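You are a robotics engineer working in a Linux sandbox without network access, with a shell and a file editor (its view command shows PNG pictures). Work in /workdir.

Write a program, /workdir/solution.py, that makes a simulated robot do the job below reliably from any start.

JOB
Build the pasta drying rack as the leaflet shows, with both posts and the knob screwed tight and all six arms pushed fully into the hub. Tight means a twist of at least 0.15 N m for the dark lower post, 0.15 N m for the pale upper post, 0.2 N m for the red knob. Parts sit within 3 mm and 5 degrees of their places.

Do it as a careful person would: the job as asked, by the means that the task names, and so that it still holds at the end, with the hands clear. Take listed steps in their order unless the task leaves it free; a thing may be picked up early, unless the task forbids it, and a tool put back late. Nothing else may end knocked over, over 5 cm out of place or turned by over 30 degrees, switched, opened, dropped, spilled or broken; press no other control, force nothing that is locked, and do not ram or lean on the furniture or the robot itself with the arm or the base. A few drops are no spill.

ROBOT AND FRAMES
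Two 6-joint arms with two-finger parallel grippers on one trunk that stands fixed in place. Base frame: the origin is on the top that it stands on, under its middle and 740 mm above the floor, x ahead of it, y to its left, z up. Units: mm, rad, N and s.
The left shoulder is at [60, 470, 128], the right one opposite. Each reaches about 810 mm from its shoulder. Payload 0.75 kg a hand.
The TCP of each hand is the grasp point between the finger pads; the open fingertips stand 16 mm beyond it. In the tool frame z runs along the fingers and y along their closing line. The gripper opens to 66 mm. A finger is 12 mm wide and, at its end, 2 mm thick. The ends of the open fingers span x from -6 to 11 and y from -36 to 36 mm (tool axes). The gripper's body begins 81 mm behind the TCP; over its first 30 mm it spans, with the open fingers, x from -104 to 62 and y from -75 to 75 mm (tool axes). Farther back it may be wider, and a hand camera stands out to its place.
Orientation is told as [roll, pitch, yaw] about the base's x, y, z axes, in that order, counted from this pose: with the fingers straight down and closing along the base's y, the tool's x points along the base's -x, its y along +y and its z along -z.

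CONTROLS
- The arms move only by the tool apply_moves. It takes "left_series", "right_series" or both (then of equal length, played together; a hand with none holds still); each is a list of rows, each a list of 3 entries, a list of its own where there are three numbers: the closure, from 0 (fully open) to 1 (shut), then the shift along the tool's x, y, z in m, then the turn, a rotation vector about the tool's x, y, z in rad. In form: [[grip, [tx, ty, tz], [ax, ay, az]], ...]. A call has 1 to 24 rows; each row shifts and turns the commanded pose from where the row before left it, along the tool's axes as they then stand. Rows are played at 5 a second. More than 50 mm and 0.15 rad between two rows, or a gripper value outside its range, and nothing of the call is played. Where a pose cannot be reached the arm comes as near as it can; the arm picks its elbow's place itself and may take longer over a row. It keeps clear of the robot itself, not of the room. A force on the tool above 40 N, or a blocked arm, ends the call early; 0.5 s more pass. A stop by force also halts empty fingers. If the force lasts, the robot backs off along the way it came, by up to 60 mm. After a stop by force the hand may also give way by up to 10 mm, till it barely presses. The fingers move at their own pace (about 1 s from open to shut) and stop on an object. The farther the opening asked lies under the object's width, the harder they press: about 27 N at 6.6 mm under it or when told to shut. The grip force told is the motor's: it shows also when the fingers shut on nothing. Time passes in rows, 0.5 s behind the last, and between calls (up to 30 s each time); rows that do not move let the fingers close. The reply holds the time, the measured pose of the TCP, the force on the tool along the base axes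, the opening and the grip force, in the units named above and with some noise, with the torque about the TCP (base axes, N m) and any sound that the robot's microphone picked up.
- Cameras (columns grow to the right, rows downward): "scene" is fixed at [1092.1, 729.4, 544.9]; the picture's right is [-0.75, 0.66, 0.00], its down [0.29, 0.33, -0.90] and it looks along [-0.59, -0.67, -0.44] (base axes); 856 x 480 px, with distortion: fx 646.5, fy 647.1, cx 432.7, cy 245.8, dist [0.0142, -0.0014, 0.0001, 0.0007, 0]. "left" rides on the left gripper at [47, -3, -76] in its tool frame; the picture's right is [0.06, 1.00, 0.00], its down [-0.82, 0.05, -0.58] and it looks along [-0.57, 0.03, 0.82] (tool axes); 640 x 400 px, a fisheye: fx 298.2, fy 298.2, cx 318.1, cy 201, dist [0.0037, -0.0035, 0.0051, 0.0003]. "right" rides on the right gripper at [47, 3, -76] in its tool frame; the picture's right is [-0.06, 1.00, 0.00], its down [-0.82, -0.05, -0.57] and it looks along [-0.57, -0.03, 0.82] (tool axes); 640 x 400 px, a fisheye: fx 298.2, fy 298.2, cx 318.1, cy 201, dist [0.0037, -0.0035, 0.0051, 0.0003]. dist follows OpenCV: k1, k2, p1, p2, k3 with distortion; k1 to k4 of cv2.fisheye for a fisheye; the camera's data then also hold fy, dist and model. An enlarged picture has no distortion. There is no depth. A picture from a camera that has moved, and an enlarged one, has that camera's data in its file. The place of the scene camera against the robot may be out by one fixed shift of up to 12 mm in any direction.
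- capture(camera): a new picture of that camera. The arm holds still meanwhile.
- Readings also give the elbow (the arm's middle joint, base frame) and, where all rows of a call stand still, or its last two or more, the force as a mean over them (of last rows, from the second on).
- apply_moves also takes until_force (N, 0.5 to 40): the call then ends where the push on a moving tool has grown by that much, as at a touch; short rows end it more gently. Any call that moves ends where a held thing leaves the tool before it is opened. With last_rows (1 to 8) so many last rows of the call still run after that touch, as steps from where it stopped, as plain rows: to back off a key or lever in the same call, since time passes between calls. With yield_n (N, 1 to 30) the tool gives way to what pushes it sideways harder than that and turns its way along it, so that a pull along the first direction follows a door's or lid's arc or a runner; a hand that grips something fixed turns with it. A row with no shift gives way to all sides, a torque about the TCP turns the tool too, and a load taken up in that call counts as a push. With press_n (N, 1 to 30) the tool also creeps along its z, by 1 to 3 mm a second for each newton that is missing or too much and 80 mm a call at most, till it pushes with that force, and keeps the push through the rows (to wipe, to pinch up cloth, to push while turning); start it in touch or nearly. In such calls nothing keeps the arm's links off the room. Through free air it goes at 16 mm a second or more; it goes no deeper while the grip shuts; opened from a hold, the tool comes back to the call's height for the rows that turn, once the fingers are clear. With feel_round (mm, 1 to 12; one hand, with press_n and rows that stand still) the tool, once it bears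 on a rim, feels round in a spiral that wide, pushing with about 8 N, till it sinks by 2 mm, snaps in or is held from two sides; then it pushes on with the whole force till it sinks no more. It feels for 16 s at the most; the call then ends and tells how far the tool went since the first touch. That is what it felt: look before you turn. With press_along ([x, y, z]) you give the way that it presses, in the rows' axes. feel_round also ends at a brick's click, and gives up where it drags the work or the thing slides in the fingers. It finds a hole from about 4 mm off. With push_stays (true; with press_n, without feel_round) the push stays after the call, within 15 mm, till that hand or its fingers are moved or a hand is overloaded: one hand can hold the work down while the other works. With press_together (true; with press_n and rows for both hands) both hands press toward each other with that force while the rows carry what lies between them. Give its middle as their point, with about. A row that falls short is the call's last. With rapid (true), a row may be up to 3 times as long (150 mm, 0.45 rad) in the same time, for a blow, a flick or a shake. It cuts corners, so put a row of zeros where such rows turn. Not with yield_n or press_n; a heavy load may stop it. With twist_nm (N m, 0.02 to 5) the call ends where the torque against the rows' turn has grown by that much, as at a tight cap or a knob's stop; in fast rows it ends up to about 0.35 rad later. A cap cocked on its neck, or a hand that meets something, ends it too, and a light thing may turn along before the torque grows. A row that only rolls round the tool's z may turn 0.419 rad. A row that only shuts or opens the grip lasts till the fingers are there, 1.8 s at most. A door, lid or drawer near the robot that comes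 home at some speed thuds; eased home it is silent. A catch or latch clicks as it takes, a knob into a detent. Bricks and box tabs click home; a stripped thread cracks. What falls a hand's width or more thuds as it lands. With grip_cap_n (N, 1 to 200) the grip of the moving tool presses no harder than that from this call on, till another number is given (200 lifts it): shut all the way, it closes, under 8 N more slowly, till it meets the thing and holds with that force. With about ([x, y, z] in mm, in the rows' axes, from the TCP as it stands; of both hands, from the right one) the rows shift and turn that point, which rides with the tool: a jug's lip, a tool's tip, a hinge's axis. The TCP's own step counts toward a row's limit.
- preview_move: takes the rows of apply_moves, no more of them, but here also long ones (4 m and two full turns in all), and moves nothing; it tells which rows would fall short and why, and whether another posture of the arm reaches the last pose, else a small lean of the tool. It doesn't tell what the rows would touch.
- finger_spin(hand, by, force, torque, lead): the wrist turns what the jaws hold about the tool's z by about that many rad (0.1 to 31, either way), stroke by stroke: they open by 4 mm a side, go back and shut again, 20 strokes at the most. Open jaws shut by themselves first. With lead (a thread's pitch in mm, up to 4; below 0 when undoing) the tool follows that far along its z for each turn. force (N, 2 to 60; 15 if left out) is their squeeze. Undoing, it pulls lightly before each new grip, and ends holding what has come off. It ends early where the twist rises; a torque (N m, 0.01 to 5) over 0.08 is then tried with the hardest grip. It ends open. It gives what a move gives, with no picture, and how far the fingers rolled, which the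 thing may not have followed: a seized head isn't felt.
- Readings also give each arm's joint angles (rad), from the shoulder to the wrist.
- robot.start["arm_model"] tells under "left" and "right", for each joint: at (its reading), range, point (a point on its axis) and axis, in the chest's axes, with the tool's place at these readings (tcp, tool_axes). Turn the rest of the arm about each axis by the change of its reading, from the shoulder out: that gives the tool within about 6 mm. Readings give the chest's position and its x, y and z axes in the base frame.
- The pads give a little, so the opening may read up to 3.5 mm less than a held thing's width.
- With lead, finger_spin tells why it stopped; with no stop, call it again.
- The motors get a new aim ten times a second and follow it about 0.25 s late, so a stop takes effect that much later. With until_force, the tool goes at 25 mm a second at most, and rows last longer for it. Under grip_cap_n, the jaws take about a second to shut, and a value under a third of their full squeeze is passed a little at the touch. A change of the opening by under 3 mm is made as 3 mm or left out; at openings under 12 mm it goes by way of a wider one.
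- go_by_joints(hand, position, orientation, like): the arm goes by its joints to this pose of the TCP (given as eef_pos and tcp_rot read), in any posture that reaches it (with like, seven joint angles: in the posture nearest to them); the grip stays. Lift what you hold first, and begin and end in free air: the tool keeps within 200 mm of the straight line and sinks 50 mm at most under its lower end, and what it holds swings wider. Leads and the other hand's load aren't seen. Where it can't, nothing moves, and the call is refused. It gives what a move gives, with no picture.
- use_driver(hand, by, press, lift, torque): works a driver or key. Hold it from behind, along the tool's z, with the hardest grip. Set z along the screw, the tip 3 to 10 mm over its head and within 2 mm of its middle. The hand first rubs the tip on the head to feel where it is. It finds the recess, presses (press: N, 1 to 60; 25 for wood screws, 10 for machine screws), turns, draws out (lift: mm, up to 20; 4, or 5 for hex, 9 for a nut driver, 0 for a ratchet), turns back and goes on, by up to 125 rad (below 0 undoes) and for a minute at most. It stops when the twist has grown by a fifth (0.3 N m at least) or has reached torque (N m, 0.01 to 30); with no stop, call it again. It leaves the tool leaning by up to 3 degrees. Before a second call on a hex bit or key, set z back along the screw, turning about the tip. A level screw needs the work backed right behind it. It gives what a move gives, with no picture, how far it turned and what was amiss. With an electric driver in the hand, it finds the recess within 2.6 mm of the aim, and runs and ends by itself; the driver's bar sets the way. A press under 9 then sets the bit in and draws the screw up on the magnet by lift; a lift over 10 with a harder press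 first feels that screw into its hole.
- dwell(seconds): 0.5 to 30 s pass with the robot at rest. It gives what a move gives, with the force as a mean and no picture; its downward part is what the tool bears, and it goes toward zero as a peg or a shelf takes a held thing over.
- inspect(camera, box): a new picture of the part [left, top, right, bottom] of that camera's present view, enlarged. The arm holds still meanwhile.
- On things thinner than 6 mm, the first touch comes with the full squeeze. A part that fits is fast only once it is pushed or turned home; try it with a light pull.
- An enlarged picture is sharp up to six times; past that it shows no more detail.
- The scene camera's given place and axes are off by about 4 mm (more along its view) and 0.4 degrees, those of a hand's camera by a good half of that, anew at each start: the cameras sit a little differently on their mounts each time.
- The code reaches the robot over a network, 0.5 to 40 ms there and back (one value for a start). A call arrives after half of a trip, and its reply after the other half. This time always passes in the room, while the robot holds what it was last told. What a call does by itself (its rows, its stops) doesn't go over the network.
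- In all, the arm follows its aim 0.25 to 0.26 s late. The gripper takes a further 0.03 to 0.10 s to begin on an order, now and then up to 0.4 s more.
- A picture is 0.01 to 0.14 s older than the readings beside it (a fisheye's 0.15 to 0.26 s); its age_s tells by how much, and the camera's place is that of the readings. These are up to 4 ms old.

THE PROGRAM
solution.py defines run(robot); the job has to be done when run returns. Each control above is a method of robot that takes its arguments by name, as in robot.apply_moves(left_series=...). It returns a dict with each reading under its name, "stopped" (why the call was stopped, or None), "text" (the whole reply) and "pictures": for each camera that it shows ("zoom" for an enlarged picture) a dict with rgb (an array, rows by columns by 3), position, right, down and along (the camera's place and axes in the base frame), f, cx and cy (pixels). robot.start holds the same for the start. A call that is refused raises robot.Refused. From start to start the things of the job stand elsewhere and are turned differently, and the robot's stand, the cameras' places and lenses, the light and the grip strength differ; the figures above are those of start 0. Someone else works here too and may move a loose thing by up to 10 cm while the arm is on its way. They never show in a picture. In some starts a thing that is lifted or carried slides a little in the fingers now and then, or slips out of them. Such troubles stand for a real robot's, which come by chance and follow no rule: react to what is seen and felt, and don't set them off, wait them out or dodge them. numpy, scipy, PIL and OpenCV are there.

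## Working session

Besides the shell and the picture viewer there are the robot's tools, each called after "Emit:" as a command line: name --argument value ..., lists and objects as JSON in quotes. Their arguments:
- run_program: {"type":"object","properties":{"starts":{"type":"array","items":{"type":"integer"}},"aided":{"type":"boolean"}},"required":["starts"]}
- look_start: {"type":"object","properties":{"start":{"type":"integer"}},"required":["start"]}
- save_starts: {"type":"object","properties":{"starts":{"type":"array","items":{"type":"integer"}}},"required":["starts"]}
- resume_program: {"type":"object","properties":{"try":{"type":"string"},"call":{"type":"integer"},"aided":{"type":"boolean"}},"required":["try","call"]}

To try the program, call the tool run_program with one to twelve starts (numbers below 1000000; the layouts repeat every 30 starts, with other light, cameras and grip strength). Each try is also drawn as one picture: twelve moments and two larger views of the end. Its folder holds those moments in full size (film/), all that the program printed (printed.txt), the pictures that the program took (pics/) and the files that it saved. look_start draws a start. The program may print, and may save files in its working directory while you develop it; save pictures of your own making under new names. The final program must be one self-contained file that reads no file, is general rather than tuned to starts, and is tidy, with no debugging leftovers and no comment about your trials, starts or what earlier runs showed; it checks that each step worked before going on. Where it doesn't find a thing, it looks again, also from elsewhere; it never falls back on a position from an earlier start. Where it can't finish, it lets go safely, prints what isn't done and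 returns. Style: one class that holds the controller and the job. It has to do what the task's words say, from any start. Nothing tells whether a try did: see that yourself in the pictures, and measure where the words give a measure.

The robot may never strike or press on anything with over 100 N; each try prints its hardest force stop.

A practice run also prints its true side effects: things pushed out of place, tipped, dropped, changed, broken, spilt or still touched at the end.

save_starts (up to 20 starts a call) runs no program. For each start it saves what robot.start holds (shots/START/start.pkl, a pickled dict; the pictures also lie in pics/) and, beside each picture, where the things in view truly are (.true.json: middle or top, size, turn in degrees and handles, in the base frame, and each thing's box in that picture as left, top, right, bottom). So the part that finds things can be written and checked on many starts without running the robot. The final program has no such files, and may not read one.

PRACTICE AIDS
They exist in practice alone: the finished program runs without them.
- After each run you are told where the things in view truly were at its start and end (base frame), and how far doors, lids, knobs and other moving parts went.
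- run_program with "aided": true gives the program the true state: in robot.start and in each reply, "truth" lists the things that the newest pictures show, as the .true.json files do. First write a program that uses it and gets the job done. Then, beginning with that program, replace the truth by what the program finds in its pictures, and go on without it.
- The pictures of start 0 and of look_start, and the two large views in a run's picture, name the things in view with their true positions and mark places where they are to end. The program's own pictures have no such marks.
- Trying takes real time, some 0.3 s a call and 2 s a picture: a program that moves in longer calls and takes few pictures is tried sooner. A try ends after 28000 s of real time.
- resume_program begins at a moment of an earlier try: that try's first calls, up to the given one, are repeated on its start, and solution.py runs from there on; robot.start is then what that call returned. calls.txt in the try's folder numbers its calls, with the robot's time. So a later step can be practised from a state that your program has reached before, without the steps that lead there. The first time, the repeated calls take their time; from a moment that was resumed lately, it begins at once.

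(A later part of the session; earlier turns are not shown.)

```bash
cd /workdir && sed -n 1,15p src/p_rack.py; sed -n 56,110p src/f_grasps.py; grep -n "def joints_for" -B2 -A28 src/e_arm.py; grep -E "gap|stroke|held|TROUBLE|STOP|DONE|sits" runs/030_start38/log.txt | cut -c1-150 | sed -n '18,75p'
```

```text
    # ------------------------------------------------------------ the place of the rack

    def site_cost(self, site):
        """How awkward the work on a rack at this site would be."""
        costs = [ease_at(arm, site + np.outer(heights, EZ)) for arm, heights in ((self.left, (200, 290)), (self.right, (100, 300)))]
        spokes = [ease_at(arm, [site + EZ * 227 + heading(rad(a)) * 130 * arm.side for a in (50, 110)]) for arm in self.arms]
        return np.minimum(np.r_[costs, spokes], 25).sum() + 6 * np.exp(-self.foot_room(site) / 15)

    def foot_room(self, site):
        """The gap between a foot at this site and the nearest thing that is not part of the rack."""
        gaps = [tray_distance(apply(inv(b.at), site)) if b.kind == "tray" else distance(b, site + EZ * 12)
                for b in self.parts + self.fixtures if b not in self.rack]
        return min(gaps + [700 - site[0]]) - SPAN["foot"][2]

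    return pose(EZ * height) @ tools


def spun(at, count=24):
    """A pose turned about its own z in even steps."""
    return np.array([at @ pose(r=turn(EZ * 2 * np.pi * k / count)) for k in range(count)])


def cone(tilt, count=STEPS):
    """Tool poses that grip an upright axis at the origin with that tilt: clockwise from above, for both ways up."""
    z = np.array([np.sin(rad(tilt)), 0, -np.cos(rad(tilt))])
    first = [pose(r=np.column_stack([np.cross(y, z), y, z])) @ pose([-PAD_X * (tilt > 0), 0, -3]) for y in (EY, -EY)]
    return np.array([[pose(r=turn(-EZ * 2 * np.pi * k / count)) @ tool for k in range(count)] for tool in first])


TILTS = np.array([0, 8, 16, 24, 32, 40, 48, 56])
CONES = np.array([cone(tilt) for tilt in TILTS])
# On the finished rack: the height of each part's underside, and of the stud's tip that it goes onto.
SEATS = {"dark": (24.0, 37.0), "pale": (124.0, 137.0), "hub": (214.0, 261.0), "knob": (250.0, 261.0)}
# Where a part is gripped for screwing it: height on it and width.
COLLARS = {"dark": (96.0, 32.0), "pale": (89.0, 30.0), "knob": (23.0, 34.0)}
# How far over its seat a part comes to rest before it is screwed down.
THREADS = {"dark": 5.6, "pale": 5.6, "hub": 0.0, "knob": 8.1}
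PITCH = 1.25


def seat_poses(kind):
    """Sets of poses, in the foot's frame, in which a part may be put on the rack, the best set first. The hub's holes
    face the two hands."""
    seat = pose(EZ * (SEATS[kind][0] + THREADS[kind]))
    if kind != "hub":
        return [spun(seat, 48)]
    return [np.vstack([spun(seat @ pose(r=turn(EZ * (FACING + rad(off)))), 6) for off in (-most, most)]) for most in (0, 10, 20)]


def ease_at(arm, points):
    """How awkward the handiest grip of an upright axis is at each of the points."""
    tools = np.array([pose(p) for p in points])[:, None, None, None] @ CONES[:, :, ::3]
    return (joints_for(arm, tools)[1].min((2, 3)) + (TILTS / 32) ** 2).min(1)


# The spot on the side of the shut fingers that pushes on a wooden arm's end, and the force (N) that drives it home.
PUSHER, PUSH = np.array([-5.2, 0.0, 1.0]), 30
# The spot between the pads that grips a wooden arm on the rack, and how far from the hub's axis it does so.
PINCH, PINCH_REACH = np.array([PAD_X, 0.0, 2.0]), 115.0
# The bearing of the hole that the left hand fills; rolls about a wooden arm's axis, of itself and (degrees) of the hand.
FACING, TWIST_STEP = rad(100), rad(27)
ROLLS, LEANS = rad(np.arange(-180, 180, 3)), np.arange(-60, 61, 10)
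# The depth (mm) at which a wooden arm's end is past the chamfer of its hole, and the way to that end as it is held.
ENTERED, INWARD = 3.3, turn(EY * rad(20)) @ -EX
81-
82-
83:def joints_for(arm, tools):
84-    """The readings at which the tool truly has these poses, and how awkward each is (infinite if out of reach)."""
85-    true, spare = inverse(arm, tools)
86-    q = true - arm.joints.errors[:6] - arm.joints.errors[6:]
87-    room = np.minimum(q - arm.limits[:, 0], arm.limits[:, 1] - q).min(-1)
88-    bend = q[..., 4]
89-    cost = (np.exp(-np.maximum(spare, 0) / 20) * 3 + np.exp(-np.maximum(room, 0) / 0.2) * 2 + 0.25 * q[..., 3] ** 2
90-            + 0.05 * q[..., 5] ** 2 + np.exp((0.25 - bend) / 0.2) * 2)
91-    cost = np.where((spare > 2.5) & (room > 0.05) & (bend > 0.25), cost, np.inf)
92-    near = np.isfinite(cost)
93-    if arm.leaflet is not None:
94-        gap = (distance(arm.leaflet, bones(arm, true[near], tools[near])) - BONE_RADII).min(-1)
95-        cost[near] += np.where(gap > 5, 2 * np.exp(-np.maximum(gap, 0) / 12), np.inf)
96-    return q, cost
97-
98-
99-def true_pose(arm, q):
100-    return forward(arm, q + arm.joints.errors[:6] + arm.joints.errors[6:])
101-
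102-
103-def box_points(low, high, step=18.0):
104-    axes = [np.linspace(a, b, int(np.ceil((b - a) / step)) + 1) for a, b in zip(low, high)]
105-    grid = np.stack(np.meshgrid(*axes), -1).reshape(-1, 3)
106-    return grid[(np.isclose(grid, low) | np.isclose(grid, high)).any(1)]
107-
108-
109-def finger_points():
110-    """Points over one finger, with y counted from its pad."""
111-    levels = [(z, *(np.interp(z, FINGER_SECTIONS[:, 0], FINGER_SECTIONS[:, k]) for k in (1, 2, 3)))
[220] DONE dark 0.02 [([395.0, -15.0, 81.0], -151.0, 0, [24.0, 137.0])] None
[264] sits True 5.87 [-0.35 -0.02] [-0.09 -0.02]
[266] stroke right 17 24.00
[274] held True [ 2.5 -1.  14.2] [410.09  43.18  37.94]
[290] gap 1.25 4.81 [393.31 -15.69  -0.5 ] [-0.26 -0.12] [-0.09 -0.05]
[311] gap 1.25 3.61 [392.79 -15.49  -0.53] [-0.23 -0.28] [-0.08 -0.08]
[327] gap 1.25 2.37 [392.47 -15.06  -0.55] [-0.21 -0.37] [-0.09 -0.07]
[336] gap 1.25 1.29 [392.48 -15.31  -0.57] [-0.16 -0.43] [-0.1  -0.02]
[340] gap 0.36 1.33 [391.58 -18.03  -0.57] [-0.13 -0.47] [-0.1  -0.02]
[346] gap 0.42 1.52 [383.33 -22.28  -0.59] [-0.08 -0.47] [-0.1  -0.01]
[353] gap 0.42 1.76 [370.65 -23.96  -0.6 ] [-0.1  -0.42] [-0.06  0.03]
[360] TROUBLE add_to_rack the fingers have lost the part that they were turning Traceback (most recent call last):
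    self.turn_once(arm, poses, width, 4.5 * (gap - driven + earlier[-1][0] > THREADS[body.kind] - 1.8))
[365]   STOP stopped in row 6 (right hand): the held thing left the tool; the commanded pose is now the measured one
[365] TROUBLE add_to_rack the right arm was stopped on its way Traceback (most recent call last):
[370] sits True 1.06 [-0.12 -0.09] [-0.1  -0.09]
[370] stroke right 46 0.00
[380] held True [-5.8  8.  12.3] [373.23   3.39  38.09]
[387] gap 0.31 0.98 [358.19 -56.52   0.02] [-0.22 -0.01] [-0.05 -0.03]
[391] gap 0.31 1.03 [353.18 -53.26   0.03] [-0.2  -0.02] [-0.06 -0.05]
[396] gap 0.31 1.11 [347.01 -52.37   0.02] [-0.17 -0.02] [-0.09 -0.04]
[402] DONE pale 1.13 [([349.0, -52.0, 193.0], 51.0, 0, [124.0, 261.0])] None
[455] sits True -0.16 [-0.43  0.32] [-0.08 -0.16]
[458] DONE hub 0.97 [([349.0, -51.0, 232.0], 40.0, 0, [214.0, 250.0])] None
[529] sits True 7.93 [-0.08  0.12] [-0.09 -0.1 ]
[532] stroke right 18 16.00
[540] held True [-6.9  9.1 10.6] [364.27   6.84  38.34]
[560] gap 1.33 6.49 [345.32 -50.34  -0.37] [0.07 0.23] [-0.02 -0.08]
[571] gap 1.33 4.97 [346.37 -53.99  -0.27] [-0.03  0.16] [-0.14 -0.01]
[584] gap 1.33 3.63 [346.84 -53.88  -0.27] [-0.04  0.05] [-0.15  0.08]
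[602] gap 1.33 2.34 [347.43 -53.97  -0.25] [-0.12 -0.03] [-0.17  0.12]
[619] gap 1.33 1.02 [347.81 -53.75  -0.29] [-0.13 -0.06] [-0.18  0.11]
[625] gap 0.31 0.82 [347.93 -53.94  -0.24] [-0.14 -0.03] [-0.18  0.13]
[630] gap 0.31 0.11 [347.79 -53.44  -0.31] [-0.19  0.02] [-0.25  0.17]
[635] gap 0.31 0.31 [348.08 -53.95  -0.28] [-0.19 -0.05] [-0.24  0.15]
[639] gap 0.31 0.30 [348.14 -54.03  -0.3 ] [-0.21 -0.1 ] [-0.23  0.14]
[645] gap 0.31 0.35 [348.01 -54.03  -0.29] [-0.24 -0.1 ] [-0.21  0.14]
[650] DONE knob 1.32 [([347.0, -53.0, 267.0], 146.0, 0, [250.0, 283.0])] None
[856] PAIR DONE 0 hub ([352.0, -56.0, 232.0], -15.0, 0) | az45 r82.0 lat0.0 z227 yaw0 t11 | az-135 r82.0 lat-0.0 z228 yaw-1 t12 low []
[1039] PAIR DONE 1 hub ([358.0, -58.0, 232.0], -76.0, 0) | az-16 r81.3 lat-0.6 z227 yaw0 t11 | az164 r82.3 lat-0.3 z227 yaw-1 t12 | az45 r81.3 lat0.7 
[1159]   STOP stopped in row 5 (left hand): the force on the tool passed its limit at 40 N (the readings are from after the stop); the commanded pose 
[1203] PAIR DONE 2 hub ([357.0, -59.0, 232.0], -76.0, 0) | az-16 r82.0 lat0.6 z226 yaw0 t11 | az163 r81.6 lat-1.6 z227 yaw-1 t12 | az45 r82.7 lat0.7 z
```

```bash
cd /workdir && cat src/n_handle.py; sed -n 1,56p src/f_grasps.py; awk -F'[][]' '$2>=395 && $2<=500' runs/030_start101/log.txt | cut -c1-170 | head -60
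```

```text
    # ------------------------------------------------------------ taking and setting down

    def plan_grasp(self, arm, body, goals, way=15 * EZ):
        """The easiest free grasp of a part that also brings it to one of the goal poses, coming from that far beside
        it, with the hand's camera looking along that way; or None."""
        poses, widths, costs = (np.array(column) for column in zip(*grasps(body)))
        tools = body.at @ poses
        costs = costs + np.max([joints_for(arm, t)[1] for t in (tools, backed(tools, 45), lifted(tools, 25))], axis=0)
        usable = np.flatnonzero(np.isfinite(costs))
        if not len(usable) or not len(goals):
            return None
        ends = goals[None] @ poses[usable, None]
        later = np.maximum(joints_for(arm, ends)[1], joints_for(arm, pose(way) @ ends)[1])
        later[ends[..., :3, 0] @ (way * [1, 1, 0]) < 0] = np.inf
        total = costs[usable] + later.min(1)
        for i in np.argsort(total)[:min(250, np.isfinite(total).sum())]:
            g = usable[i]
            opening = self.free_opening(arm, body, tools[g], widths[g])
            if opening and self.free_goal(arm, ends[i], later[i], widths[g] + 14, [body], 4) is not None:
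                return Record(arm=arm, pose=poses[g], width=widths[g], opening=opening, cost=total[i])
        return None

    def free_opening(self, arm, body, tool, width):
        """An opening with which the fingers can get to a grasp and close there without meeting anything, or None."""
        way, best = joints_for(arm, np.array([backed(tool, length) for length in (0, 8, 18, 30, 45)]))[0], None
        for gap in np.minimum(width + np.arange(0, 25, 6), FULL_OPENING):
            if self.clearances(arm, way[:1], gap, without=[body])[0] < 1.4:
                break
            if gap > width + 5 and self.clearances(arm, way, gap).min() > 1.4:
                best = gap
        return best if best and best >= min(width + 12, FULL_OPENING) else None

    def free_goal(self, arm, tools, costs, opening, without, most=40):
        """The index of the cheapest of the tool poses at which the hand is clear and can draw back, or None."""
        for i in np.argsort(costs)[:min(most, np.isfinite(costs).sum())]:
            way = joints_for(arm, np.array([tools[i], backed(tools[i], 20)]))[0]
            if self.clearances(arm, way, opening, without=without).min() > 2.0:
                return i
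        return None

    def near_view(self, arm, *bodies):
        return self.picture(arm.camera, np.vstack([apply(b.at, skin(b.kind)) for b in bodies]), 14.0)

    def far_view(self, *bodies):
        return self.picture(self.scene, np.vstack([apply(b.at, skin(b.kind)) for b in bodies]), 14.0)

    def unsettle(self, body, shift, turn_by):
        """Allows for a loose part having been shifted and turned on what it rests on."""
        on_side = abs(body.at[2, 2]) < 0.9
        rock, tilt = (0.25 * shift, 0.25 * turn_by) if on_side else (0.1, 0.1)
        own, spin = body.links[-1], turn_by * (on_side or body.kind in ("hub", "tray"))
        blur(own, (shift, shift, rock), (tilt, tilt, spin), about=apply(own.at @ inv(body.at), middle(body)))

    def take_stock(self):
        """Checks the loose things against new pictures, and seeks those that are not where they were. What is not found
        elsewhere is still taken to be in its old place."""
        self.park_both()
        far, fixed = self.far_views(), [*self.rack, *self.spokes.values(), self.left.load, self.right.load]
        for things in (self.trays, [self.foot, self.dark, self.pale, self.hub, self.knob, *self.dowels]):
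            doubted = []
            for body in (b for b in things if self.knows(b) and b not in fixed):
                self.unsettle(body, 0.7, 0.4)
                if not self.sees(body, far) and body.support[:, 1].max() >= 25:
                    doubted.append((body, body.links))
            for body, _ in doubted:
                self.forget(body)
            for body in (b for b in things if not self.knows(b)):
                self.find(body, far)
                say('sought', body.kind, self.knows(body), middle(body))
            for body, links in (pair for pair in doubted if not self.knows(pair[0])):
                body.links = links
                self.remember(body)

    def locate(self, body):
        """Measures a loose part anew. If it is not where it was, all cameras seek it."""
        if self.knows(body):
            self.unsettle(body, 3.0, 3.0)
            view = self.far_view(body)
            seen = self.sees(body, [view])
            if seen and borne_out(body, 0.8) and body is not self.knob or self.find(body, [view], keep=seen):
                return
        self.forget(body)
        self.take_stock()
        if self.knows(body):
            return
        far, side = self.far_views() + self.far_views((150, 360)), np.sign(body.at[1, 3])
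        if self.find(body, far, tries=16):
            return
        for arm in sorted((arm for arm in self.arms if not arm.load), key=lambda arm: -arm.side * side):
            for q in self.lookouts(arm):
                if self.clearances(arm, [q], arm.asked)[0] > 20 and self.route(arm, q):
                    self.travel(arm, q)
                    if self.find(body, [self.picture(arm.camera)], far):
                        self.park(arm)
                        return
            self.park(arm)
        raise RuntimeError(f"the {NAMES[body.kind]} is not to be found")

    def grip(self, body, grasp):
        """Closes the fingers on a part; tells whether they hold it."""
        arm = grasp.arm
        arm.asked = grasp.opening
        self.travel(arm, self.solved(arm, backed(body.at @ grasp.pose, 45)))
        for gap, doubt in ((14, 4.0), (0, 1.0)):
            before = middle(body)
            self.unsettle(body, doubt, doubt)
            if not self.sees(body, [self.near_view(arm, body)]):
                self.unsettle(body, 5.0, 3.0)
                near, far = self.picture(arm.camera), self.far_view(body)
                if not (self.sees(body, [near, far]) and self.sees(body, [near])):
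                    self.find(body, [near], [far])
                    return False
            way = joints_for(arm, np.array([backed(body.at @ grasp.pose, length) for length in (0, 14)]))
            if norm(middle(body) - before) > 14 or not np.isfinite(way[1]).all():
                return False
            self.slide(arm, backed(body.at @ grasp.pose, gap), 8.0, 1.2)
        self.set_fingers(arm, 0.0)
        if not grasp.width - 5 < arm.opening < grasp.width + 3:
            self.set_fingers(arm, grasp.opening)
            self.back_off(arm, 40)
            return False
        return True

    def attach(self, arm, body):
        """The closing fingers centre a part between them and turn its axis parallel to the pads."""
        hold, own = inv(arm.joints.at) @ body.at, body.links[-1]
        axis, point = hold[:3, 2], pinched(hold)
        hold = shifted(turned(hold, swing(axis, unit(axis * [1, 0, 1])), point), -EY * point[1])
        reset(own, hold)
        blur(own, (1.2, 0.4, 1.2), (1.0, 2.0, 1.0), about=np.zeros(3))
        body.links, arm.load = [arm.joints, own], body
        self.place_parts()

    def holds(self, arm):
        return arm.load is not None and arm.opening > 5.0

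    def release(self, arm, opening, parent=None):
        """Opens the fingers; the part stays where it is, on its own or as a part of the parent."""
        body, own = arm.load, arm.load.links[-1]
        reset(own, body.at if parent is None else inv(parent.at) @ body.at)
        body.links, arm.load, arm.inside = [own] if parent is None else [*parent.links, own], None, False
        self.set_fingers(arm, opening)

    def look_at_load(self, arm, rack=(), helpers=()):
        """Measures how a part sits in the fingers, in which it may have slid, and the rack under it, also with the
        helping hands' cameras. Tells whether they were seen."""
        body = arm.load
        for shift, tilt in ((0.7, 1.0), (5.0, 8.0), (8.0, 16.0)):
            blur(body.links[-1], (shift, 0.1, shift), (0.2 * tilt, tilt, 0.2 * tilt), about=np.zeros(3))
            if rack:
                blur(self.foot.links[0], (shift, shift, 0.05), (0.03, 0.03, 0))
            points = np.vstack([apply(b.at, skin(b.kind)) for b in (body, *rack[-1:])])
            points = points[points[:, 2] > body.at[2, 3] - 75] if rack else points
            views = [self.picture(camera, points, 14.0) for camera in [hand.camera for hand in (arm, *helpers)] + [self.scene]]
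            if not self.holds(arm):
                raise RuntimeError(f"the {NAMES[body.kind]} slipped out of the fingers")
            seen = self.look([body, *rack], views)
            if body in seen and len(seen) > bool(rack):
                return True
        return False

    def take(self, body, grasp):
        """Grips and lifts a part; tells whether the fingers got it."""
        arm = grasp.arm
        if not self.grip(body, grasp):
            self.park(arm)
            return False
        self.attach(arm, body)
        self.slide(arm, lifted(arm.joints.at, 25), 5.0)
        self.look_at_load(arm)
        return True

    def best_grasp(self, body, goals, way, arms):
        plans = [plan for plan in (self.plan_grasp(arm, body, goals, way) for arm in arms) if plan]
        return min(plans, key=lambda plan: plan.cost, default=None)

    def free_rests(self, body, arms):
        """Some poses, each with its rolls, in which a part would lie clear of everything and near one of the arms."""
        others, rests = [b for b in self.parts + self.fixtures if b is not body], []
        for arm in arms:
            for place in np.mgrid[250:560:25, -475:476:25, 0:1].reshape(3, -1).T:
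                toward = (arm.shoulder - place)[:2]
                for angle in rad(np.arange(-90, 91, 30)) if 230 < norm(toward) < 560 else ():
                    at = shifted(lying(body.kind, azimuth(toward) + angle), place + EZ * floor_under(others, place))
                    rests.append((at, abs(norm(toward) - 380) / 8))
        poses, costs = (np.array(column) for column in zip(*rests))
        points = skin(body.kind) @ poses[:, :3, :3].swapaxes(1, 2) + poses[:, None, :3, 3]
        points[..., 2] = points[..., 2].min(1, keepdims=True) + 12
        room = np.min([distance(b, points).min(1) for b in others], axis=0)
        best = []
        for at in (poses[i] for i in np.argsort(costs - np.minimum(room, 45)) if room[i] > 11):
            if len(best) < 28 and all(norm(at[:3, 3] - old[:3, 3]) > 70 or at[:3, 2] @ old[:3, 2] < 0.95 for old in best):
                best.append(at)
        return [spun(at, 6 if body is self.hub else 24) for at in best]

    def plan_transfer(self, body, goals, way, arms):
        """A grasp and the poses on the table from which the part can then be brought to one of the goals; or None."""
        options = []
        for rests in self.free_rests(body, arms):
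            first = self.best_grasp(body, rests, 15 * EZ, [arm for arm in self.arms if not arm.load])
            body.at = rests[0]
            second = first and self.best_grasp(body, goals, way, arms)
            self.place_parts()
            options += [(first.cost + second.cost, first, rests)] if second else []
            if len(options) == 5:
                break
        return min(options, key=lambda option: option[0])[1:] if options else None

    def fetch(self, body, choices, way=15 * EZ, arms=None):
        """Picks a part up so that it can be brought to a goal pose, from the first of several sets that allows it, and
        returns the arm that holds it. A part that lies awkwardly is first laid down in a better way."""
        arms = arms or self.arms
        self.take_stock()
        for _ in range(6):
            self.locate(body)
            grasp = next(filter(None, (self.best_grasp(body, goals, way, arms) for goals in choices)), None)
            say('grasp', body.kind, grasp and (grasp.arm.name, round(grasp.cost, 1), grasp.width, grasp.opening, round(np.degrees(np.arccos(-grasp.pose[2, 2]))), inv(grasp.pose)[:3, 3], (body.at @ grasp.pose)[2, :3]))
            if grasp:
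                if self.take(body, grasp):
                    return grasp.arm
                continue
            transfer = self.plan_transfer(body, choices[-1], way, arms)
            say('transfer', transfer and (transfer[0].arm.name, round(transfer[0].cost, 1), round(np.degrees(np.arccos(-transfer[0].pose[2, 2]))), transfer[1][0][:3, 3], transfer[1][0][:3, 2]))
            if not transfer:
                self.forget(body)
            elif self.take(body, transfer[0]):
                self.put_down(transfer[0].arm, transfer[1])
        raise RuntimeError(f"the {NAMES[body.kind]} cannot be picked up")

    def put_down(self, arm, goals):
        """Lays the load down at the handiest of the goal poses."""
        body, width = arm.load, arm.opening
        tools = goals @ inv(body.links[-1].at)
        costs = np.maximum(joints_for(arm, tools)[1], joints_for(arm, lifted(tools, 15))[1])
        best = self.free_goal(arm, tools, costs + 2 * np.abs(tools[:, 2, 1]), width + 14, [body], 150)
        if best is None:
            raise RuntimeError(f"there is no free place for the {NAMES[body.kind]}")
        self.travel(arm, self.solved(arm, lifted(tools[best], 15)))
        self.look_at_load(arm)
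        tool = goals[best] @ inv(body.links[-1].at)
        self.slide(arm, lifted(tool, 4), 5.0, 1.2)
        self.lower(arm, lifted(tool, -2.0))
        self.release(arm, width + 16)
        reset(body.links[-1], goals[best])
        allow_for_rest(body, 5.0)
        self.back_off(arm, 20)
        self.park(arm)

    def lay_aside(self, arm):
        self.put_down(arm, np.vstack(self.free_rests(arm.load, [arm])))

    def lower(self, arm, tool, stride=2.5, times=1):
        """Slides toward a pose against some resistance, harder each time, but learns nothing lasting from that."""
        lead = arm.lead
        for _ in range(times):
            if self.glide([(arm, self.line(arm, tool))], stride):
                break
        arm.lead = lead

# ---------------------------------------------------------------- ways of holding the parts

# Where a part is gripped: height on its axis, width there, angles between the hand and that axis (degrees), and how far
# toward the fingertips the axis may pass (mm).
SLANTS = (25, 35, 45, 55, 65)
GRIPS = {
    "foot": [(33.5, 8, (10, 20, 30, 40, 50, 57, 63), (8, 11))],
    "dark": [(96, 32, (0,), (0,)), (60, 29, SLANTS[1:] + (80, 100, 120), (0, 6, 10))],
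    "pale": [(111, 12, (0,) + SLANTS, (2, 7, 11)), (44, 24, (55, 65, 75, 90, 105, 120), (2, 7, 11))],
    "knob": [(22, 34, (0,), (0,)), (23, 34, SLANTS + (80, 100), (0, 5, 9)), (6, 24, (115, 125, 135, 145), (9, 11))],
    "hub": [(33.5, 30, (0, 15, 25, 35, 45, 55), (11,)), (13, 60, (125, 140, 155), (3,))],
    "arm": [(along, 12, (70,) if along > 0 else (110,), (1, 6, 11, 13.5)) for along in (-14, 14)],
}
PAD_X, STEPS = 3.0, 48


def grasps(body):
    """Tool poses in the part's frame, with their widths and costs."""
    up, found = body.at[2, :3], []
    for height, width, angles, depths in GRIPS[body.kind]:
        for angle in angles:
            if width == 2 * HUB_FLAT:
                arounds = rad(np.arange(30, 390, 60))
            elif abs(up[2]) < 0.9 and angle:
                arounds = azimuth(up) + rad(np.arange(-30, 31, 7.5))
            else:
                arounds = rad(np.arange(0, 360, 15))
            for around in arounds:
                z = -np.cos(rad(angle)) * EZ - np.sin(rad(angle)) * heading(around)
                for y in (heading(around + np.pi / 2), heading(around - np.pi / 2))[:2 if angle else 1]:
                    axes = np.column_stack([np.cross(y, z), y, z])
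                    if z @ up < -0.42 and abs(y @ up) < 0.4 and (body.kind != "arm" or axes[2, 0] * height > 0):
                        found += [(pose(EZ * height - axes @ [PAD_X * (angle > 0), 0, depth], axes), width,
                                   0.06 * (depth - depths[0]) + 3 * abs(y @ up) + 1.5 * (1 + z @ up)) for depth in depths]
    return found


def pinched(hold):
    """The point of a held part's axis that is nearest to the TCP, in the tool's frame."""
    return hold[:3, 3] - hold[:3, 2] * (hold[:3, 3] @ hold[:3, 2])


def pivoted(hold, toward):
    """A held wooden arm turned between the pads till its inner end points along a direction of the tool's frame."""
    inward = -hold[:3, 2] * np.sign(hold[0, 2])
    return turned(hold, swing(inward * [1, 0, 1], toward * [1, 0, 1]), pinched(hold))


def backed(tools, length):
    """The poses drawn back along the fingers."""
    return tools @ pose(-EZ * length)


def lifted(tools, height):
    return pose(EZ * height) @ tools
[399]   look 1.4s hub+[[326/337]/[435/447]/[188/209]] foot+[[90/90]/[9/9]/[0/0]] dark+[[0/0]/[55/60]/[0/0]] pale+[[27/28]/[119/122]/[100/100]] tool 0.2 0.4
[399] down [  0.22   0.89 215.33] [-0.24  0.05] [6.8 7.4 5.3]
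[404]   look 2.6s hub+[[360/427]/[526/550]/[321/325]][0.1 0.5 0. ] dark+[[26/28]/[0/0]/[0/0]][0.2 0.5 0.1] pale+[[25/27]/[49/53]/[58/59]][ 0.1  0.  -0.2] tool 0.4 0.6
[404] sits True -0.14 [0.11 0.37] [-0.02 -0.01]
[407] CHECKPOINT hub 407
[407] DONE hub 0.77 [([394.0, -2.0, 232.0], -140.0, 0, [214.0, 250.0])] None
[408]   look 0.1s foot+[[222/232]][ 0.7 -0.8 -0. ] tool 0.8 0.5
[411]   look 0.1s tray+[[136/149]/[126/135]/[31/31]][ 0.3  0.4 -0. ] tool 0.0 0.0
[411]   look 0.1s tray+[[0/0]/[58/58]/[139/139]][ 0.1  0.  -0. ] tool 0.0 0.0
[411]   look 0.1s knob+[[71/77]/[0/0]/[0/0]][-0.   0.5 -0.1] tool 0.1 0.0
[411]   look 0.1s arm+[[99/108]/[75/81]/[8/8]][-0.1 -0.8  0.1] tool 0.0 0.0
[411]   look 0.1s arm+[[104/111]/[76/81]/[0/0]][-0.  -0.6  0.1] tool 0.0 0.0
[411]   look 0.1s arm+[[104/110]/[79/84]/[0/0]][-0.  -0.3  0.1] tool 0.0 0.0
[411]   look 0.2s arm+[[0/0]/[60/63]/[85/90]][ 0.2 -0.2  0.2] tool 0.0 0.0
[411]   look 0.3s arm+[[0/0]/[39/44]/[90/95]][ 0.2 -0.2  0.2] tool 0.0 0.0
[411]   look 0.2s arm+[[0/0]/[24/24]/[96/100]][ 0.  -0.1  0. ] tool 0.0 0.0
[412]   look 0.1s knob+[[136/147]][ 0.2  0.4 -0.1] tool 0.0 0.0
[412] grasp knob ('left', np.float64(1.5), np.int64(34), np.float64(46.0), 35, array([16.19,  0.  , 18.84]), array([-0.57, -0.  , -0.82]))
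[414]   look 0.3s knob-[[218/384]][0. 0. 0.] tool 0.1 0.0
[416]   look 0.2s knob+[[72/106]/[136/147]][-1.1  0.3 -0.1] tool 2.4 0.2
[416]   look 0.1s knob+[[72/106]][-0.2  0.1 -0. ] tool 0.1 0.0
[423]   look 0.2s knob-[[215/386]][0. 0. 0.] tool 0.4 0.0
[425]   look 0.2s knob+[[82/136]/[127/139]][-0.2  0.1  0. ] tool 0.5 0.0
[425]   look 0.1s knob-[[81/135]][0. 0. 0.] tool 0.1 0.0
[427]   look 0.1s knob+[[133/145]][-0.1  0.1 -0. ] tool 1.5 0.0
[427] grasp knob ('left', np.float64(1.6), np.int64(34), np.float64(58.0), 35, array([16.19, -0.  , 18.84]), array([-0.57,  0.  , -0.82]))
[429]   look 0.2s knob-[[233/393]][0. 0. 0.] tool 0.1 0.0
[431]   look 0.2s knob+[[78/109]/[137/149]][-0.2  0.2 -0.1] tool 1.2 0.0
[431]   look 0.1s knob+[[79/108]][-0.1  0.1 -0. ] tool 0.1 0.0
[435]   look 0.2s knob-[[182/377]][0. 0. 0.] tool 0.2 0.0
[437]   look 0.2s knob+[[76/139]/[81/89]][-0.3  0.3 -0. ] tool 0.4 0.0
[437]   look 0.1s knob-[[75/141]][0. 0. 0.] tool 0.0 0.0
[439]   look 0.1s knob+[[134/147]][ 0.1  0.2 -0. ] tool 0.6 0.0
[439] grasp knob ('left', np.float64(1.6), np.int64(34), np.float64(58.0), 35, array([16.19, -0.  , 18.84]), array([-0.57,  0.  , -0.82]))
[441]   look 0.2s knob-[[214/388]][0. 0. 0.] tool 0.1 0.0
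[443]   look 0.2s knob+[[73/105]/[131/144]][ 0.1 -0.1 -0. ] tool 1.0 0.0
[443]   look 0.1s knob+[[73/106]][-0.   0.1 -0. ] tool 0.1 0.0
[450]   look 0.2s knob-[[181/379]][0. 0. 0.] tool 0.2 0.0
[452]   look 0.7s knob+[[66/133]/[83/89]][-0.3  0.3 -0. ] tool 0.4 0.0
[452]   look 0.4s knob-[[66/133]][0. 0. 0.] tool 0.0 0.0
[454]   look 0.1s knob+[[130/143]][ 0.   0.3 -0. ] tool 0.4 0.0
[454] grasp knob ('left', np.float64(1.6), np.int64(34), np.float64(58.0), 35, array([16.19, -0.  , 18.84]), array([-0.57,  0.  , -0.82]))
[456]   look 0.2s knob-[[213/394]][0. 0. 0.] tool 0.1 0.0
[458]   look 0.2s knob+[[71/107]/[131/144]][ 0.1 -0.1 -0. ] tool 0.9 0.0
[458]   look 0.1s knob+[[70/107]][-0.  0. -0.] tool 0.1 0.0
[461]   look 0.2s knob-[[193/384]][0. 0. 0.] tool 0.2 0.0
[463]   look 0.2s knob+[[69/132]/[81/89]][-0.2  0.1  0. ] tool 0.1 0.0
[463]   look 0.2s knob-[[70/133]][0. 0. 0.] tool 0.0 0.0
[465]   look 0.1s knob+[[138/152]][ 0.1  0.1 -0. ] tool 0.4 0.0
[465] grasp knob ('left', np.float64(1.6), np.int64(34), np.float64(58.0), 35, array([16.19, -0.  , 18.84]), array([-0.57,  0.  , -0.82]))
[467]   look 0.2s knob-[[206/390]][0. 0. 0.] tool 0.0 0.0
[469]   look 0.2s knob+[[71/108]/[129/141]][ 0.1  0.  -0. ] tool 0.9 0.0
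[469]   look 0.1s knob+[[68/107]][ 0.  0. -0.] tool 0.1 0.0
[475]   look 0.2s knob-[[179/372]][0. 0. 0.] tool 0.2 0.0
[477]   look 0.2s knob+[[77/143]/[82/90]][-0.2  0.   0. ] tool 0.4 0.0
[477]   look 0.1s knob-[[77/142]][0. 0. 0.] tool 0.0 0.0
[479]   look 0.1s knob+[[133/146]][ 0.   0.1 -0. ] tool 0.4 0.0
[479] grasp knob ('left', np.float64(1.6), np.int64(34), np.float64(58.0), 35, array([16.19, -0.  , 18.84]), array([-0.57,  0.  , -0.82]))
[481]   look 0.4s knob-[[219/395]][0. 0. 0.] tool 0.0 0.0
[483]   look 0.2s knob+[[70/105]/[128/138]][ 0. -0. -0.] tool 0.7 0.0
```

```bash
cd /workdir && python3 -c "
import cv2,numpy as np
ims=[cv2.imread('runs/030_start101/look_%04d.jpg'%n) for n in (412,414,423,425)]
o=np.hstack(ims); print(o.shape); cv2.imwrite('scratch/v.png',o)
"; cat src/d_fit.py; sed -n '/def look(/,/def find/p' src/l_look.py
```

```text
(560, 3016, 3)

# ---------------------------------------------------------------- what is known, and how surely

def make_belief():
    """A Kalman filter over links. A link is a pose (six unknowns, along its own axes) or an arm (twelve: a lasting
    and a wandering error of each joint's reading). Cameras and parts are placed by chains of links."""
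    return Record(links=[], covariance=np.zeros((0, 0)))


def link(at, belief=None, arm=None):
    item = Record(at=at.copy(), belief=belief, arm=arm, errors=np.zeros(12))
    if belief is not None:
        first, size = len(belief.covariance), 12 if arm else 6
        item.index = slice(first, first + size)
        belief.links.append(item)
        belief.covariance = np.pad(belief.covariance, (0, size))
    return item


def chained(links):
    t = np.eye(4)
    for item in links:
        t = t @ item.at
    return t


def blur(item, shift, tilt, axes=np.eye(3), about=None):
    """Makes a link less sure by a shift (mm) and a tilt (degrees); axes and about are in the link's parent frame."""
    r = item.at[:3, :3].T @ axes
    lever = np.zeros(3) if about is None else -apply(inv(item.at), about)
    turns = r * rad(tilt)
    factor = np.block([[r * shift, np.cross(turns.T, lever).T], [np.zeros((3, 3)), turns]])
    item.belief.covariance[item.index, item.index] += factor @ factor.T


def reset(item, at):
    """Gives a link a new pose, and drops all that was known of it."""
    item.at = at.copy()
    item.belief.covariance[item.index] = 0
    item.belief.covariance[:, item.index] = 0


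def place_tool(item):
    item.at = forward(item.arm, item.arm.q + item.errors[:6] + item.errors[6:])


def let_wander(item, keep):
    """Keeps only that share of what was known about an arm's wandering errors."""
    part, covariance = slice(item.index.start + 6, item.index.stop), item.belief.covariance
    item.errors[6:] *= keep
    covariance[part] *= keep
    covariance[:, part] *= keep
    covariance[part, part] += np.diag((1 - keep ** 2) * JOINT_WANDER ** 2)
    place_tool(item)


def snapshot(belief):
    return [(item.at.copy(), item.errors.copy()) for item in belief.links], belief.covariance.copy()


def restore(belief, state, drift=None):
    """Sets the belief back to a snapshot, or to that far from it."""
    belief.covariance = state[1].copy()
    for item, (at, errors) in zip(belief.links, state[0]):
        d = np.zeros(12) if drift is None else drift[item.index]
        if item.arm:
            item.errors = errors + d
            place_tool(item)
        else:
            item.at = at @ pose(d[:3], turn(d[3:6]))


def sensitivity(belief, links, points, directions):
    """How far points that ride on a chain of links move along the directions, for each unknown."""
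    rows, t = np.zeros((len(points), len(belief.covariance))), np.eye(4)
    for item in links:
        t = t @ item.at
        if item.belief is belief:
            twist = np.hstack([directions, np.cross(points - t[:3, 3], directions)])
            if item.arm:
                rows[:, item.index] = np.tile(twist @ jacobian(item.arm, item.arm.q + item.errors[:6]), 2)
            else:
                rows[:, item.index] = (twist.reshape(-1, 2, 3) @ t[:3, :3]).reshape(-1, 6)
    return rows


# ---------------------------------------------------------------- fitting outlines to pictures

def visible_outline(view, body, bodies, spacing=5.0):
    camera = chained(view.links)
    eye = camera[:3, 3]
    if unit(middle(body) - eye) @ camera[:3, 2] < 0.1:
        return None
    scale = view.focal[0] / max(norm(middle(body) - eye), 40.0)
    edge = outline(body.kind, apply(inv(body.at), eye), max(spacing / scale, bound(body.kind) / 45))
    world = apply(body.at, edge.point)
    pixel = project(view, camera, world)
    keep = in_picture(view, pixel, 4) & (unit(world - eye) @ camera[:3, 2] > 0.3)
    bodies = [] if body.kind == "finger" else bodies
    keep[keep] = ~hidden(world[keep], eye, bodies)
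    if keep.sum() < 6:
        return None
    world, pixel = world[keep], pixel[keep]
    along, out = (project(view, camera, world + 0.05 * d[keep] @ body.at[:3, :3].T) - pixel
                  for d in (edge.tangent, edge.outward))
    along = unit(along)
    normal = np.column_stack([along[:, 1], -along[:, 0]])
    normal *= np.where((normal * out).sum(1) < 0, -1, 1)[:, None]
    beside = world + unit(edge.outward[keep]) @ body.at[:3, :3].T * 1.2
    backed = hidden(eye + (beside - eye) * 3, eye, [b for b in bodies if COLOUR_OF[b.kind] == COLOUR_OF[body.kind]])
    return Record(view=view, body=body, point=edge.point[keep], pixel=pixel, along=along, normal=normal, scale=scale,
                  rim=edge.rim[keep] & ~backed, material=edge.material[keep], share=keep.mean())


def material_chance(view, materials, pixels):
    result = np.full(pixels.shape[:-1], 0.5, np.float32)
    for name in set(materials) - {"steel"}:
        result[materials == name] = sample(view.chance[name], pixels[materials == name])
    return result


def pixel_rows(belief, seen, normal):
    """The outline's pixels as the belief now has them, and how far each unknown moves them along the normals."""
    camera = chained(seen.view.links)
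    world = apply(chained(seen.body.links), seen.point)
    local = apply(inv(camera), world)
    pixel = to_pixels(seen.view, local)
    slope = np.column_stack([((to_pixels(seen.view, local + 0.01 * e) - pixel) * normal).sum(1) / 0.01
                             for e in np.eye(3)]) @ camera[:3, :3].T
    return pixel, sensitivity(belief, seen.body.links, world, slope) - sensitivity(belief, seen.view.links, world, slope)


def thinned(seen, count):
    """At most about count points of an outline's rim, with the rarer directions favoured."""
    use = np.flatnonzero(seen.rim & (seen.material != "steel"))
    if len(use) > count:
        crowd = (np.abs(seen.normal[use] @ seen.normal[use].T) > 0.9).sum(1) ** -0.5
        use = use[np.unique(np.searchsorted(np.cumsum(crowd), (np.arange(count) + 0.5) / count * crowd.sum()))]
    return Record(view=seen.view, body=seen.body, scale=seen.scale, point=seen.point[use], normal=seen.normal[use],
                  material=seen.material[use])


def search(belief, group):
    """Tries many states of the belief, along the few directions in which it leaves the outlines of one view most in
    doubt, for the one that best lays them on their colours. Returns that as rough matches."""
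    group = [seen for seen in (thinned(seen, max(24, 110 // len(group))) for seen in group) if len(seen.point) >= 6]
    if not group:
        return []
    parts = [[pixel_rows(belief, seen, axis) for axis in np.eye(2)] for seen in group]
    pixel = np.vstack([across[0] for across, _ in parts])
    rows = np.vstack([np.stack([across[1], down[1]], 1) for across, down in parts]).reshape(2 * len(pixel), -1)
    sizes, modes = np.linalg.eigh(rows @ belief.covariance @ rows.T)
    modes = (modes[:, -5:] * np.sqrt(np.maximum(sizes[-5:], 0))).T.reshape(5, -1, 2)
    doubt = np.sqrt((modes ** 2).sum((0, 2)).mean())
    if doubt < 1.5:
        return []
    normal, material = (np.concatenate([getattr(seen, name) for seen in group]) for name in ("normal", "material"))
    thickness = np.concatenate([np.full(len(seen.point), THICKNESS[seen.body.kind] * seen.scale) for seen in group])
    chance = np.random.default_rng(0)
    tried = np.zeros((1, 5))
    for width, count in ((1.4, int(np.clip(12 * doubt ** 2, 200, 2500))), (0.4, 400), (0.15, 250), (0.05, 150)):
        tried = np.vstack([tried, tried[np.arange(count) % len(tried)] + chance.normal(0, width, (count, 5))])
        at = pixel[:, None] + np.tensordot(tried, modes, 1).swapaxes(0, 1)
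        depth = (normal * np.clip(np.minimum(0.5 * width * doubt, thickness), 1.5, None)[:, None])[:, None]
        gain = material_chance(group[0].view, material, at - depth) - material_chance(group[0].view, material, at + depth)
        score = gain.mean(0) - 0.003 * (tried ** 2).sum(1)
        tried = tried[np.argsort(-score)[:max(2, int(12 * width))]]
    targets = np.split(pixel + np.tensordot(tried[0], modes, 1), np.cumsum([len(seen.point) for seen in group])[:-1])
    matches = []
    for seen, target in zip(group, targets):
        noise = np.hypot(1.5, 0.12 * doubt)
        matches += [Record(view=seen.view, body=seen.body, point=seen.point, target=target, slack=4 * doubt + 6,
                           normal=np.tile(axis, (len(target), 1)), weight=np.full(len(target), 2 / len(pixel) / noise ** 2))
                    for axis in np.eye(2)]
    return matches if score.max() > 0.1 else []


def likeness(seen, step, within, beyond, pixels):
    """How much a step in tone looks like the body's edge, given the chance of its material on either side."""
    covered, glare = (sample(image, pixels) * (seen.body.kind != "finger") for image in (seen.view.chance["black"], seen.view.glare))
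    within = np.maximum(within, 0.4 * glare * (seen.material == "pale")[:, None])
    beyond = np.where(seen.rim[:, None], 1 - 0.6 * beyond, 0.3 + 0.7 * beyond)
    return step ** 2 / (step ** 2 + 0.035 ** 2) * np.minimum(0.15 + 1.5 * within, 1) * beyond * (1 - 0.8 * covered)


def agreement(seen, axes, origins, reach):
    """For each of many poses of a body, how much of its outline lies within reach (mm) of an edge."""
    camera = chained(seen.view.links)
    span = np.maximum(reach * seen.view.focal[0] / norm(apply(seen.body.at, seen.point) - camera[:3, 3], axis=1), 1.0)
    pixels = project(seen.view, camera, np.tensordot(seen.point, axes, (1, 2)) + origins)
    inner, outer = (pixels + side * (seen.normal * span[:, None])[:, None] for side in (-1, 1))
    step = norm(sample(seen.view.tones, inner) - sample(seen.view.tones, outer), axis=2) / np.sqrt(4 * span)[:, None]
    within, beyond = (material_chance(seen.view, seen.material, at) for at in (inner, outer))
    rarity = (np.abs(seen.normal @ seen.normal.T) > 0.9).sum(1) ** -0.5
    return rarity @ likeness(seen, step, within, beyond, inner)


def find_edges(seen, span):
    """For each outline point the offset along its normal to the likeliest edge, and how sure that is."""
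    steps = np.arange(-span - 4, span + 4.01, 0.5)
    line = seen.pixel[:, None] + seen.normal[:, None] * steps[:, None]
    tones = sum(sample(seen.view.tones, line + seen.along[:, None] * k) for k in (-1.5, 0, 1.5)) / 3
    own = material_chance(seen.view, seen.material, line)
    slope = norm(tones[:, 9:-7] - tones[:, 7:-9], axis=2)
    within, beyond = ((own[:, a:a + slope.shape[1]] + own[:, b:b + slope.shape[1]]) / 2 for a, b in ((1, 4), (12, 15)))
    offsets, quality = steps[8:-8], likeness(seen, slope, within, beyond, line[:, 3:3 + slope.shape[1]])
    quality[:, 1:-1] *= (slope[:, 1:-1] >= slope[:, 2:]) & (slope[:, 1:-1] >= slope[:, :-2])
    quality[:, [0, -1]] = 0
    pick = np.clip((quality * slope ** 0.3 * np.exp(-(offsets / span) ** 2)).argmax(1), 1, len(offsets) - 2)
    rows = np.arange(len(pick))
    left, mid, right = (slope[rows, pick + k] for k in (-1, 0, 1))
    refined = np.clip(0.25 * (right - left) / np.maximum(2 * mid - left - right, 1e-6), -0.25, 0.25)
    return offsets[pick] + refined, quality[rows, pick] * np.where(seen.material == "steel", 0.5, 1.0)


def solve(belief, prior, drift, matches, rounds=3):
    """Moves the links so that outline points meet their edges (robust Gauss-Newton); returns their drift."""
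    for _ in range(rounds):
        information, pull = np.zeros_like(prior[1]), np.zeros(len(drift))
        for seen in matches:
            pixel, rows = pixel_rows(belief, seen, seen.normal)
            miss = ((seen.target - pixel) * seen.normal).sum(1)
            weight = seen.weight / (1 + (miss / seen.slack) ** 2) ** 2
            information += rows.T @ (rows * weight[:, None])
            pull += rows.T @ (weight * miss)
        posterior = np.linalg.solve(np.eye(len(drift)) + prior[1] @ information, prior[1])
        drift = posterior @ (pull + information @ drift)
        restore(belief, prior, drift)
        belief.covariance = (posterior + posterior.T) / 2
    return drift


def rough_fit(belief, prior, views, bodies, outlines):
    """The drift from the prior that lays the outlines on their colours: first all of a view together, then each alone."""
    drift, rough = np.zeros(len(belief.covariance)), []
    for together in (True, False, False) if len(bodies) > 1 else (False, False):
        found = outlines()
        groups = [[seen for seen in found if seen.view is view] for view in views] if together else [[s] for s in found]
        fresh = [match for group in groups if group for match in search(belief, group)]
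        rough = [old for old in rough if not any(m.view is old.view and m.body is old.body for m in fresh)] + fresh
        if fresh:
            drift = solve(belief, prior, drift, rough)
        for item in (body.links[-1] for body in bodies if together and body.links[-1].belief is belief):
            belief.covariance[item.index, item.index] += prior[1][item.index, item.index]
    return drift


def fine_fit(belief, prior, drift, views, bodies, outlines):
    """Draws the outlines to ever nearer edges. Returns for each body and view how many of the outline's points were
    found and how many lay open to view, and the belief's state."""
    restore(belief, prior, drift)
    for span, least in ((3.0, 6), (1.6, 5), (0.8, 4), (0.4, 3), (0.0, 2)):
        matches = outlines()
        for seen in matches:
            reach = np.ceil(min(max(span * seen.scale, least), 16.0))
            seen.offset, seen.quality = find_edges(seen, reach)
            seen.target = seen.pixel + seen.normal * seen.offset[:, None]
            noise = np.hypot(0.3, ROUGHNESS.get(seen.body.kind, 0.1) * seen.scale) + 0.25 * (reach - 2)
            seen.slack = max(0.8 * reach, 2.5 * noise)
            seen.weight = seen.quality * min(1.0, 30 / len(seen.pixel)) / noise ** 2
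        drift = solve(belief, prior, drift, matches)
    support = np.zeros((len(bodies), len(views), 2))
    for seen in matches:
        pixel = project(seen.view, chained(seen.view.links), apply(chained(seen.body.links), seen.point))
        miss = ((seen.target - pixel) * seen.normal).sum(1)
        good = (seen.quality > 0.3) & (np.abs(miss) < max(1.3, (0.3 + ROUGHNESS.get(seen.body.kind, 0.1)) * seen.scale))
        open_to_view = (sample(seen.view.chance["black"], pixel - 3 * seen.normal) < 0.3) | (seen.body.kind == "finger")
        index = [body is seen.body for body in bodies].index(True), [view is seen.view for view in views].index(True)
        support[index] = good.sum(), ((open_to_view & seen.rim & (seen.material != "steel")) | good).sum()
    return support, snapshot(belief)


def fit(belief, views, bodies, others=()):
    """Updates the belief from the bodies' outlines in the views, and gives each body its support. The others only hide
    things. Unless the rough fit leads to a near perfect one, the fine fit is also tried from where the bodies were."""
    everything = list(bodies) + [b for b in others if b not in bodies]

    def outlines():
        for body in everything:
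            body.at = chained(body.links)
        found = (visible_outline(view, body, everything) for view in views for body in bodies)
        return [seen for seen in found if seen is not None]

    prior = snapshot(belief)
    drift = rough_fit(belief, prior, views, bodies, outlines)
    results = [fine_fit(belief, prior, drift, views, bodies, outlines)]
    if drift.any() and (results[0][0] @ [1, -0.9]).min() < 0:
        results.append(fine_fit(belief, prior, 0 * drift, views, bodies, outlines))
    supports, state = max(results, key=lambda result: (result[0] @ [1, -0.5]).sum())
    restore(belief, state)
    for body in everything:
        body.at = chained(body.links)
    for body, support in zip(bodies, supports):
        body.support = support


def confirmed(body, share=0.6, least=14):
    """Whether at least one view of the last fit bore the body out."""
    good, shown = body.support.T
    return bool(((good >= least) & (good > share * shown)).any())


def borne_out(body, share):
    """Whether that share of the body's outline was found in each view of the last fit that showed it fairly well."""
    good, shown = body.support.T
    return bool((good >= share * shown)[shown >= 25].all())
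    def look(self, bodies, views):
        """Fits the bodies to the views, leaving out those that the views contradict; returns those that were seen."""
        views, bodies, state = [view for view in views if view is not None], list(bodies), self.belief_now()
        while bodies and views:
            fit(self.belief, views, bodies, self.screens())
            doubted = [b for b in bodies if not confirmed(b) and b.support[:, 1].max() >= 14]
            if not doubted:
                return [b for b in bodies if confirmed(b)]
            worst = min(doubted, key=lambda b: b.support[:, 0].sum() / (b.support[:, 1].sum() + 40))
            bodies.remove(worst)
            self.go_back_to(state)
        return []

    def sees(self, body, views, with_them=()):
        return body in self.look([body, *with_them], views)

    @staticmethod
    def fingers(arm):
        return [part("finger", arm.joints, link(pose([0, side * arm.opening / 2, 0], np.diag([1, side, 1])))) for side in (-1, 1)]

    def screens(self):
        """All that is known to stand in the cameras' way."""
        return self.parts + self.fixtures + self.fingers(self.left) + self.fingers(self.right)

    def calibrate_mount(self, arm):
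        """The fingertips in the hand's own picture tell where its camera sits."""
        fingers = self.fingers(arm)
        tips = np.vstack([apply(finger.at, FINGERTIP) for finger in fingers])
        return len(self.look(fingers, [self.picture(arm.camera, tips)])) == 2

    def find(self, body, swept, others=(), tries=8, keep=False):
```

View /workdir/scratch/v.png

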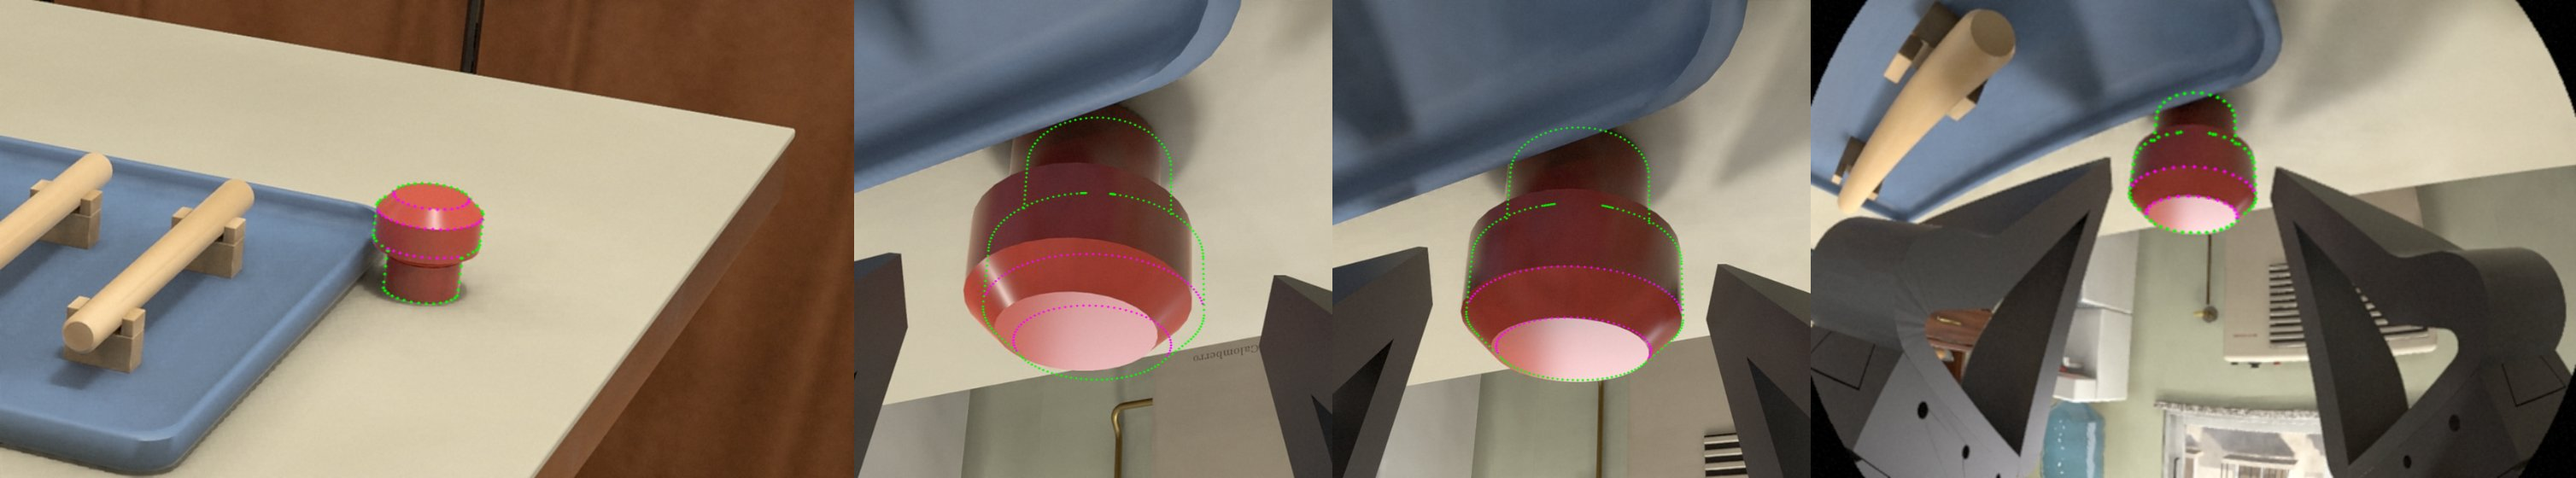

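```bash
cd /workdir && cat src/c_views.py | sed -n '/^def read_picture/,$p' | head -120; grep -n "def colour\|def learn\|def make_table\|def table" src/*.py
```

```text
def read_picture(view, table):
    """Adds to a view the chance of each material at each pixel, and the image in which edges are sought."""
    a, b, y = colour_coordinates(cv2.GaussianBlur(view.rgb.astype(np.float32), (0, 0), 0.8), table)
    plain = (np.abs(a) < 0.03) & (np.abs(b) < 0.05) & (y > -0.5)
    if plain.mean() > 0.05:
        y = y - np.percentile(y[plain], 65)
    noise = 0.012 * np.exp(-np.clip(y, -2.5, 0) * 0.8)
    chance = {name: 0 for name in MATERIALS}
    for name, mean, spread, slope in COLOURS:
        sa, sb = np.hypot(spread[0], noise), np.hypot(spread[1], noise)
        d = ((a - mean[0] - slope * (b - mean[1])) / sa) ** 2 + ((b - mean[1]) / sb) ** 2 + ((y - mean[2]) / spread[2]) ** 2
        chance[name] = chance[name] + (1 + d / 12) ** -7 / (sa * sb * spread[2])
    total = sum(chance.values()) + 0.5
    view.chance = {name: (value / total).astype(np.float32) for name, value in chance.items()}
    view.glare = (view.rgb.max(2) > 246).astype(np.float32)
    v = np.log(view.rgb.astype(np.float32) + 25)
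    view.tones = cv2.GaussianBlur(v + 1.5 * (v - v.mean(2, keepdims=True)), (0, 0), 0.6)
    return view

src/c_views.py:67:def colour_coordinates(rgb, table):
src/c_views.py:72:def table_colour(view):
src/g_find.py:94:def colour_gain(view, body, known):
```

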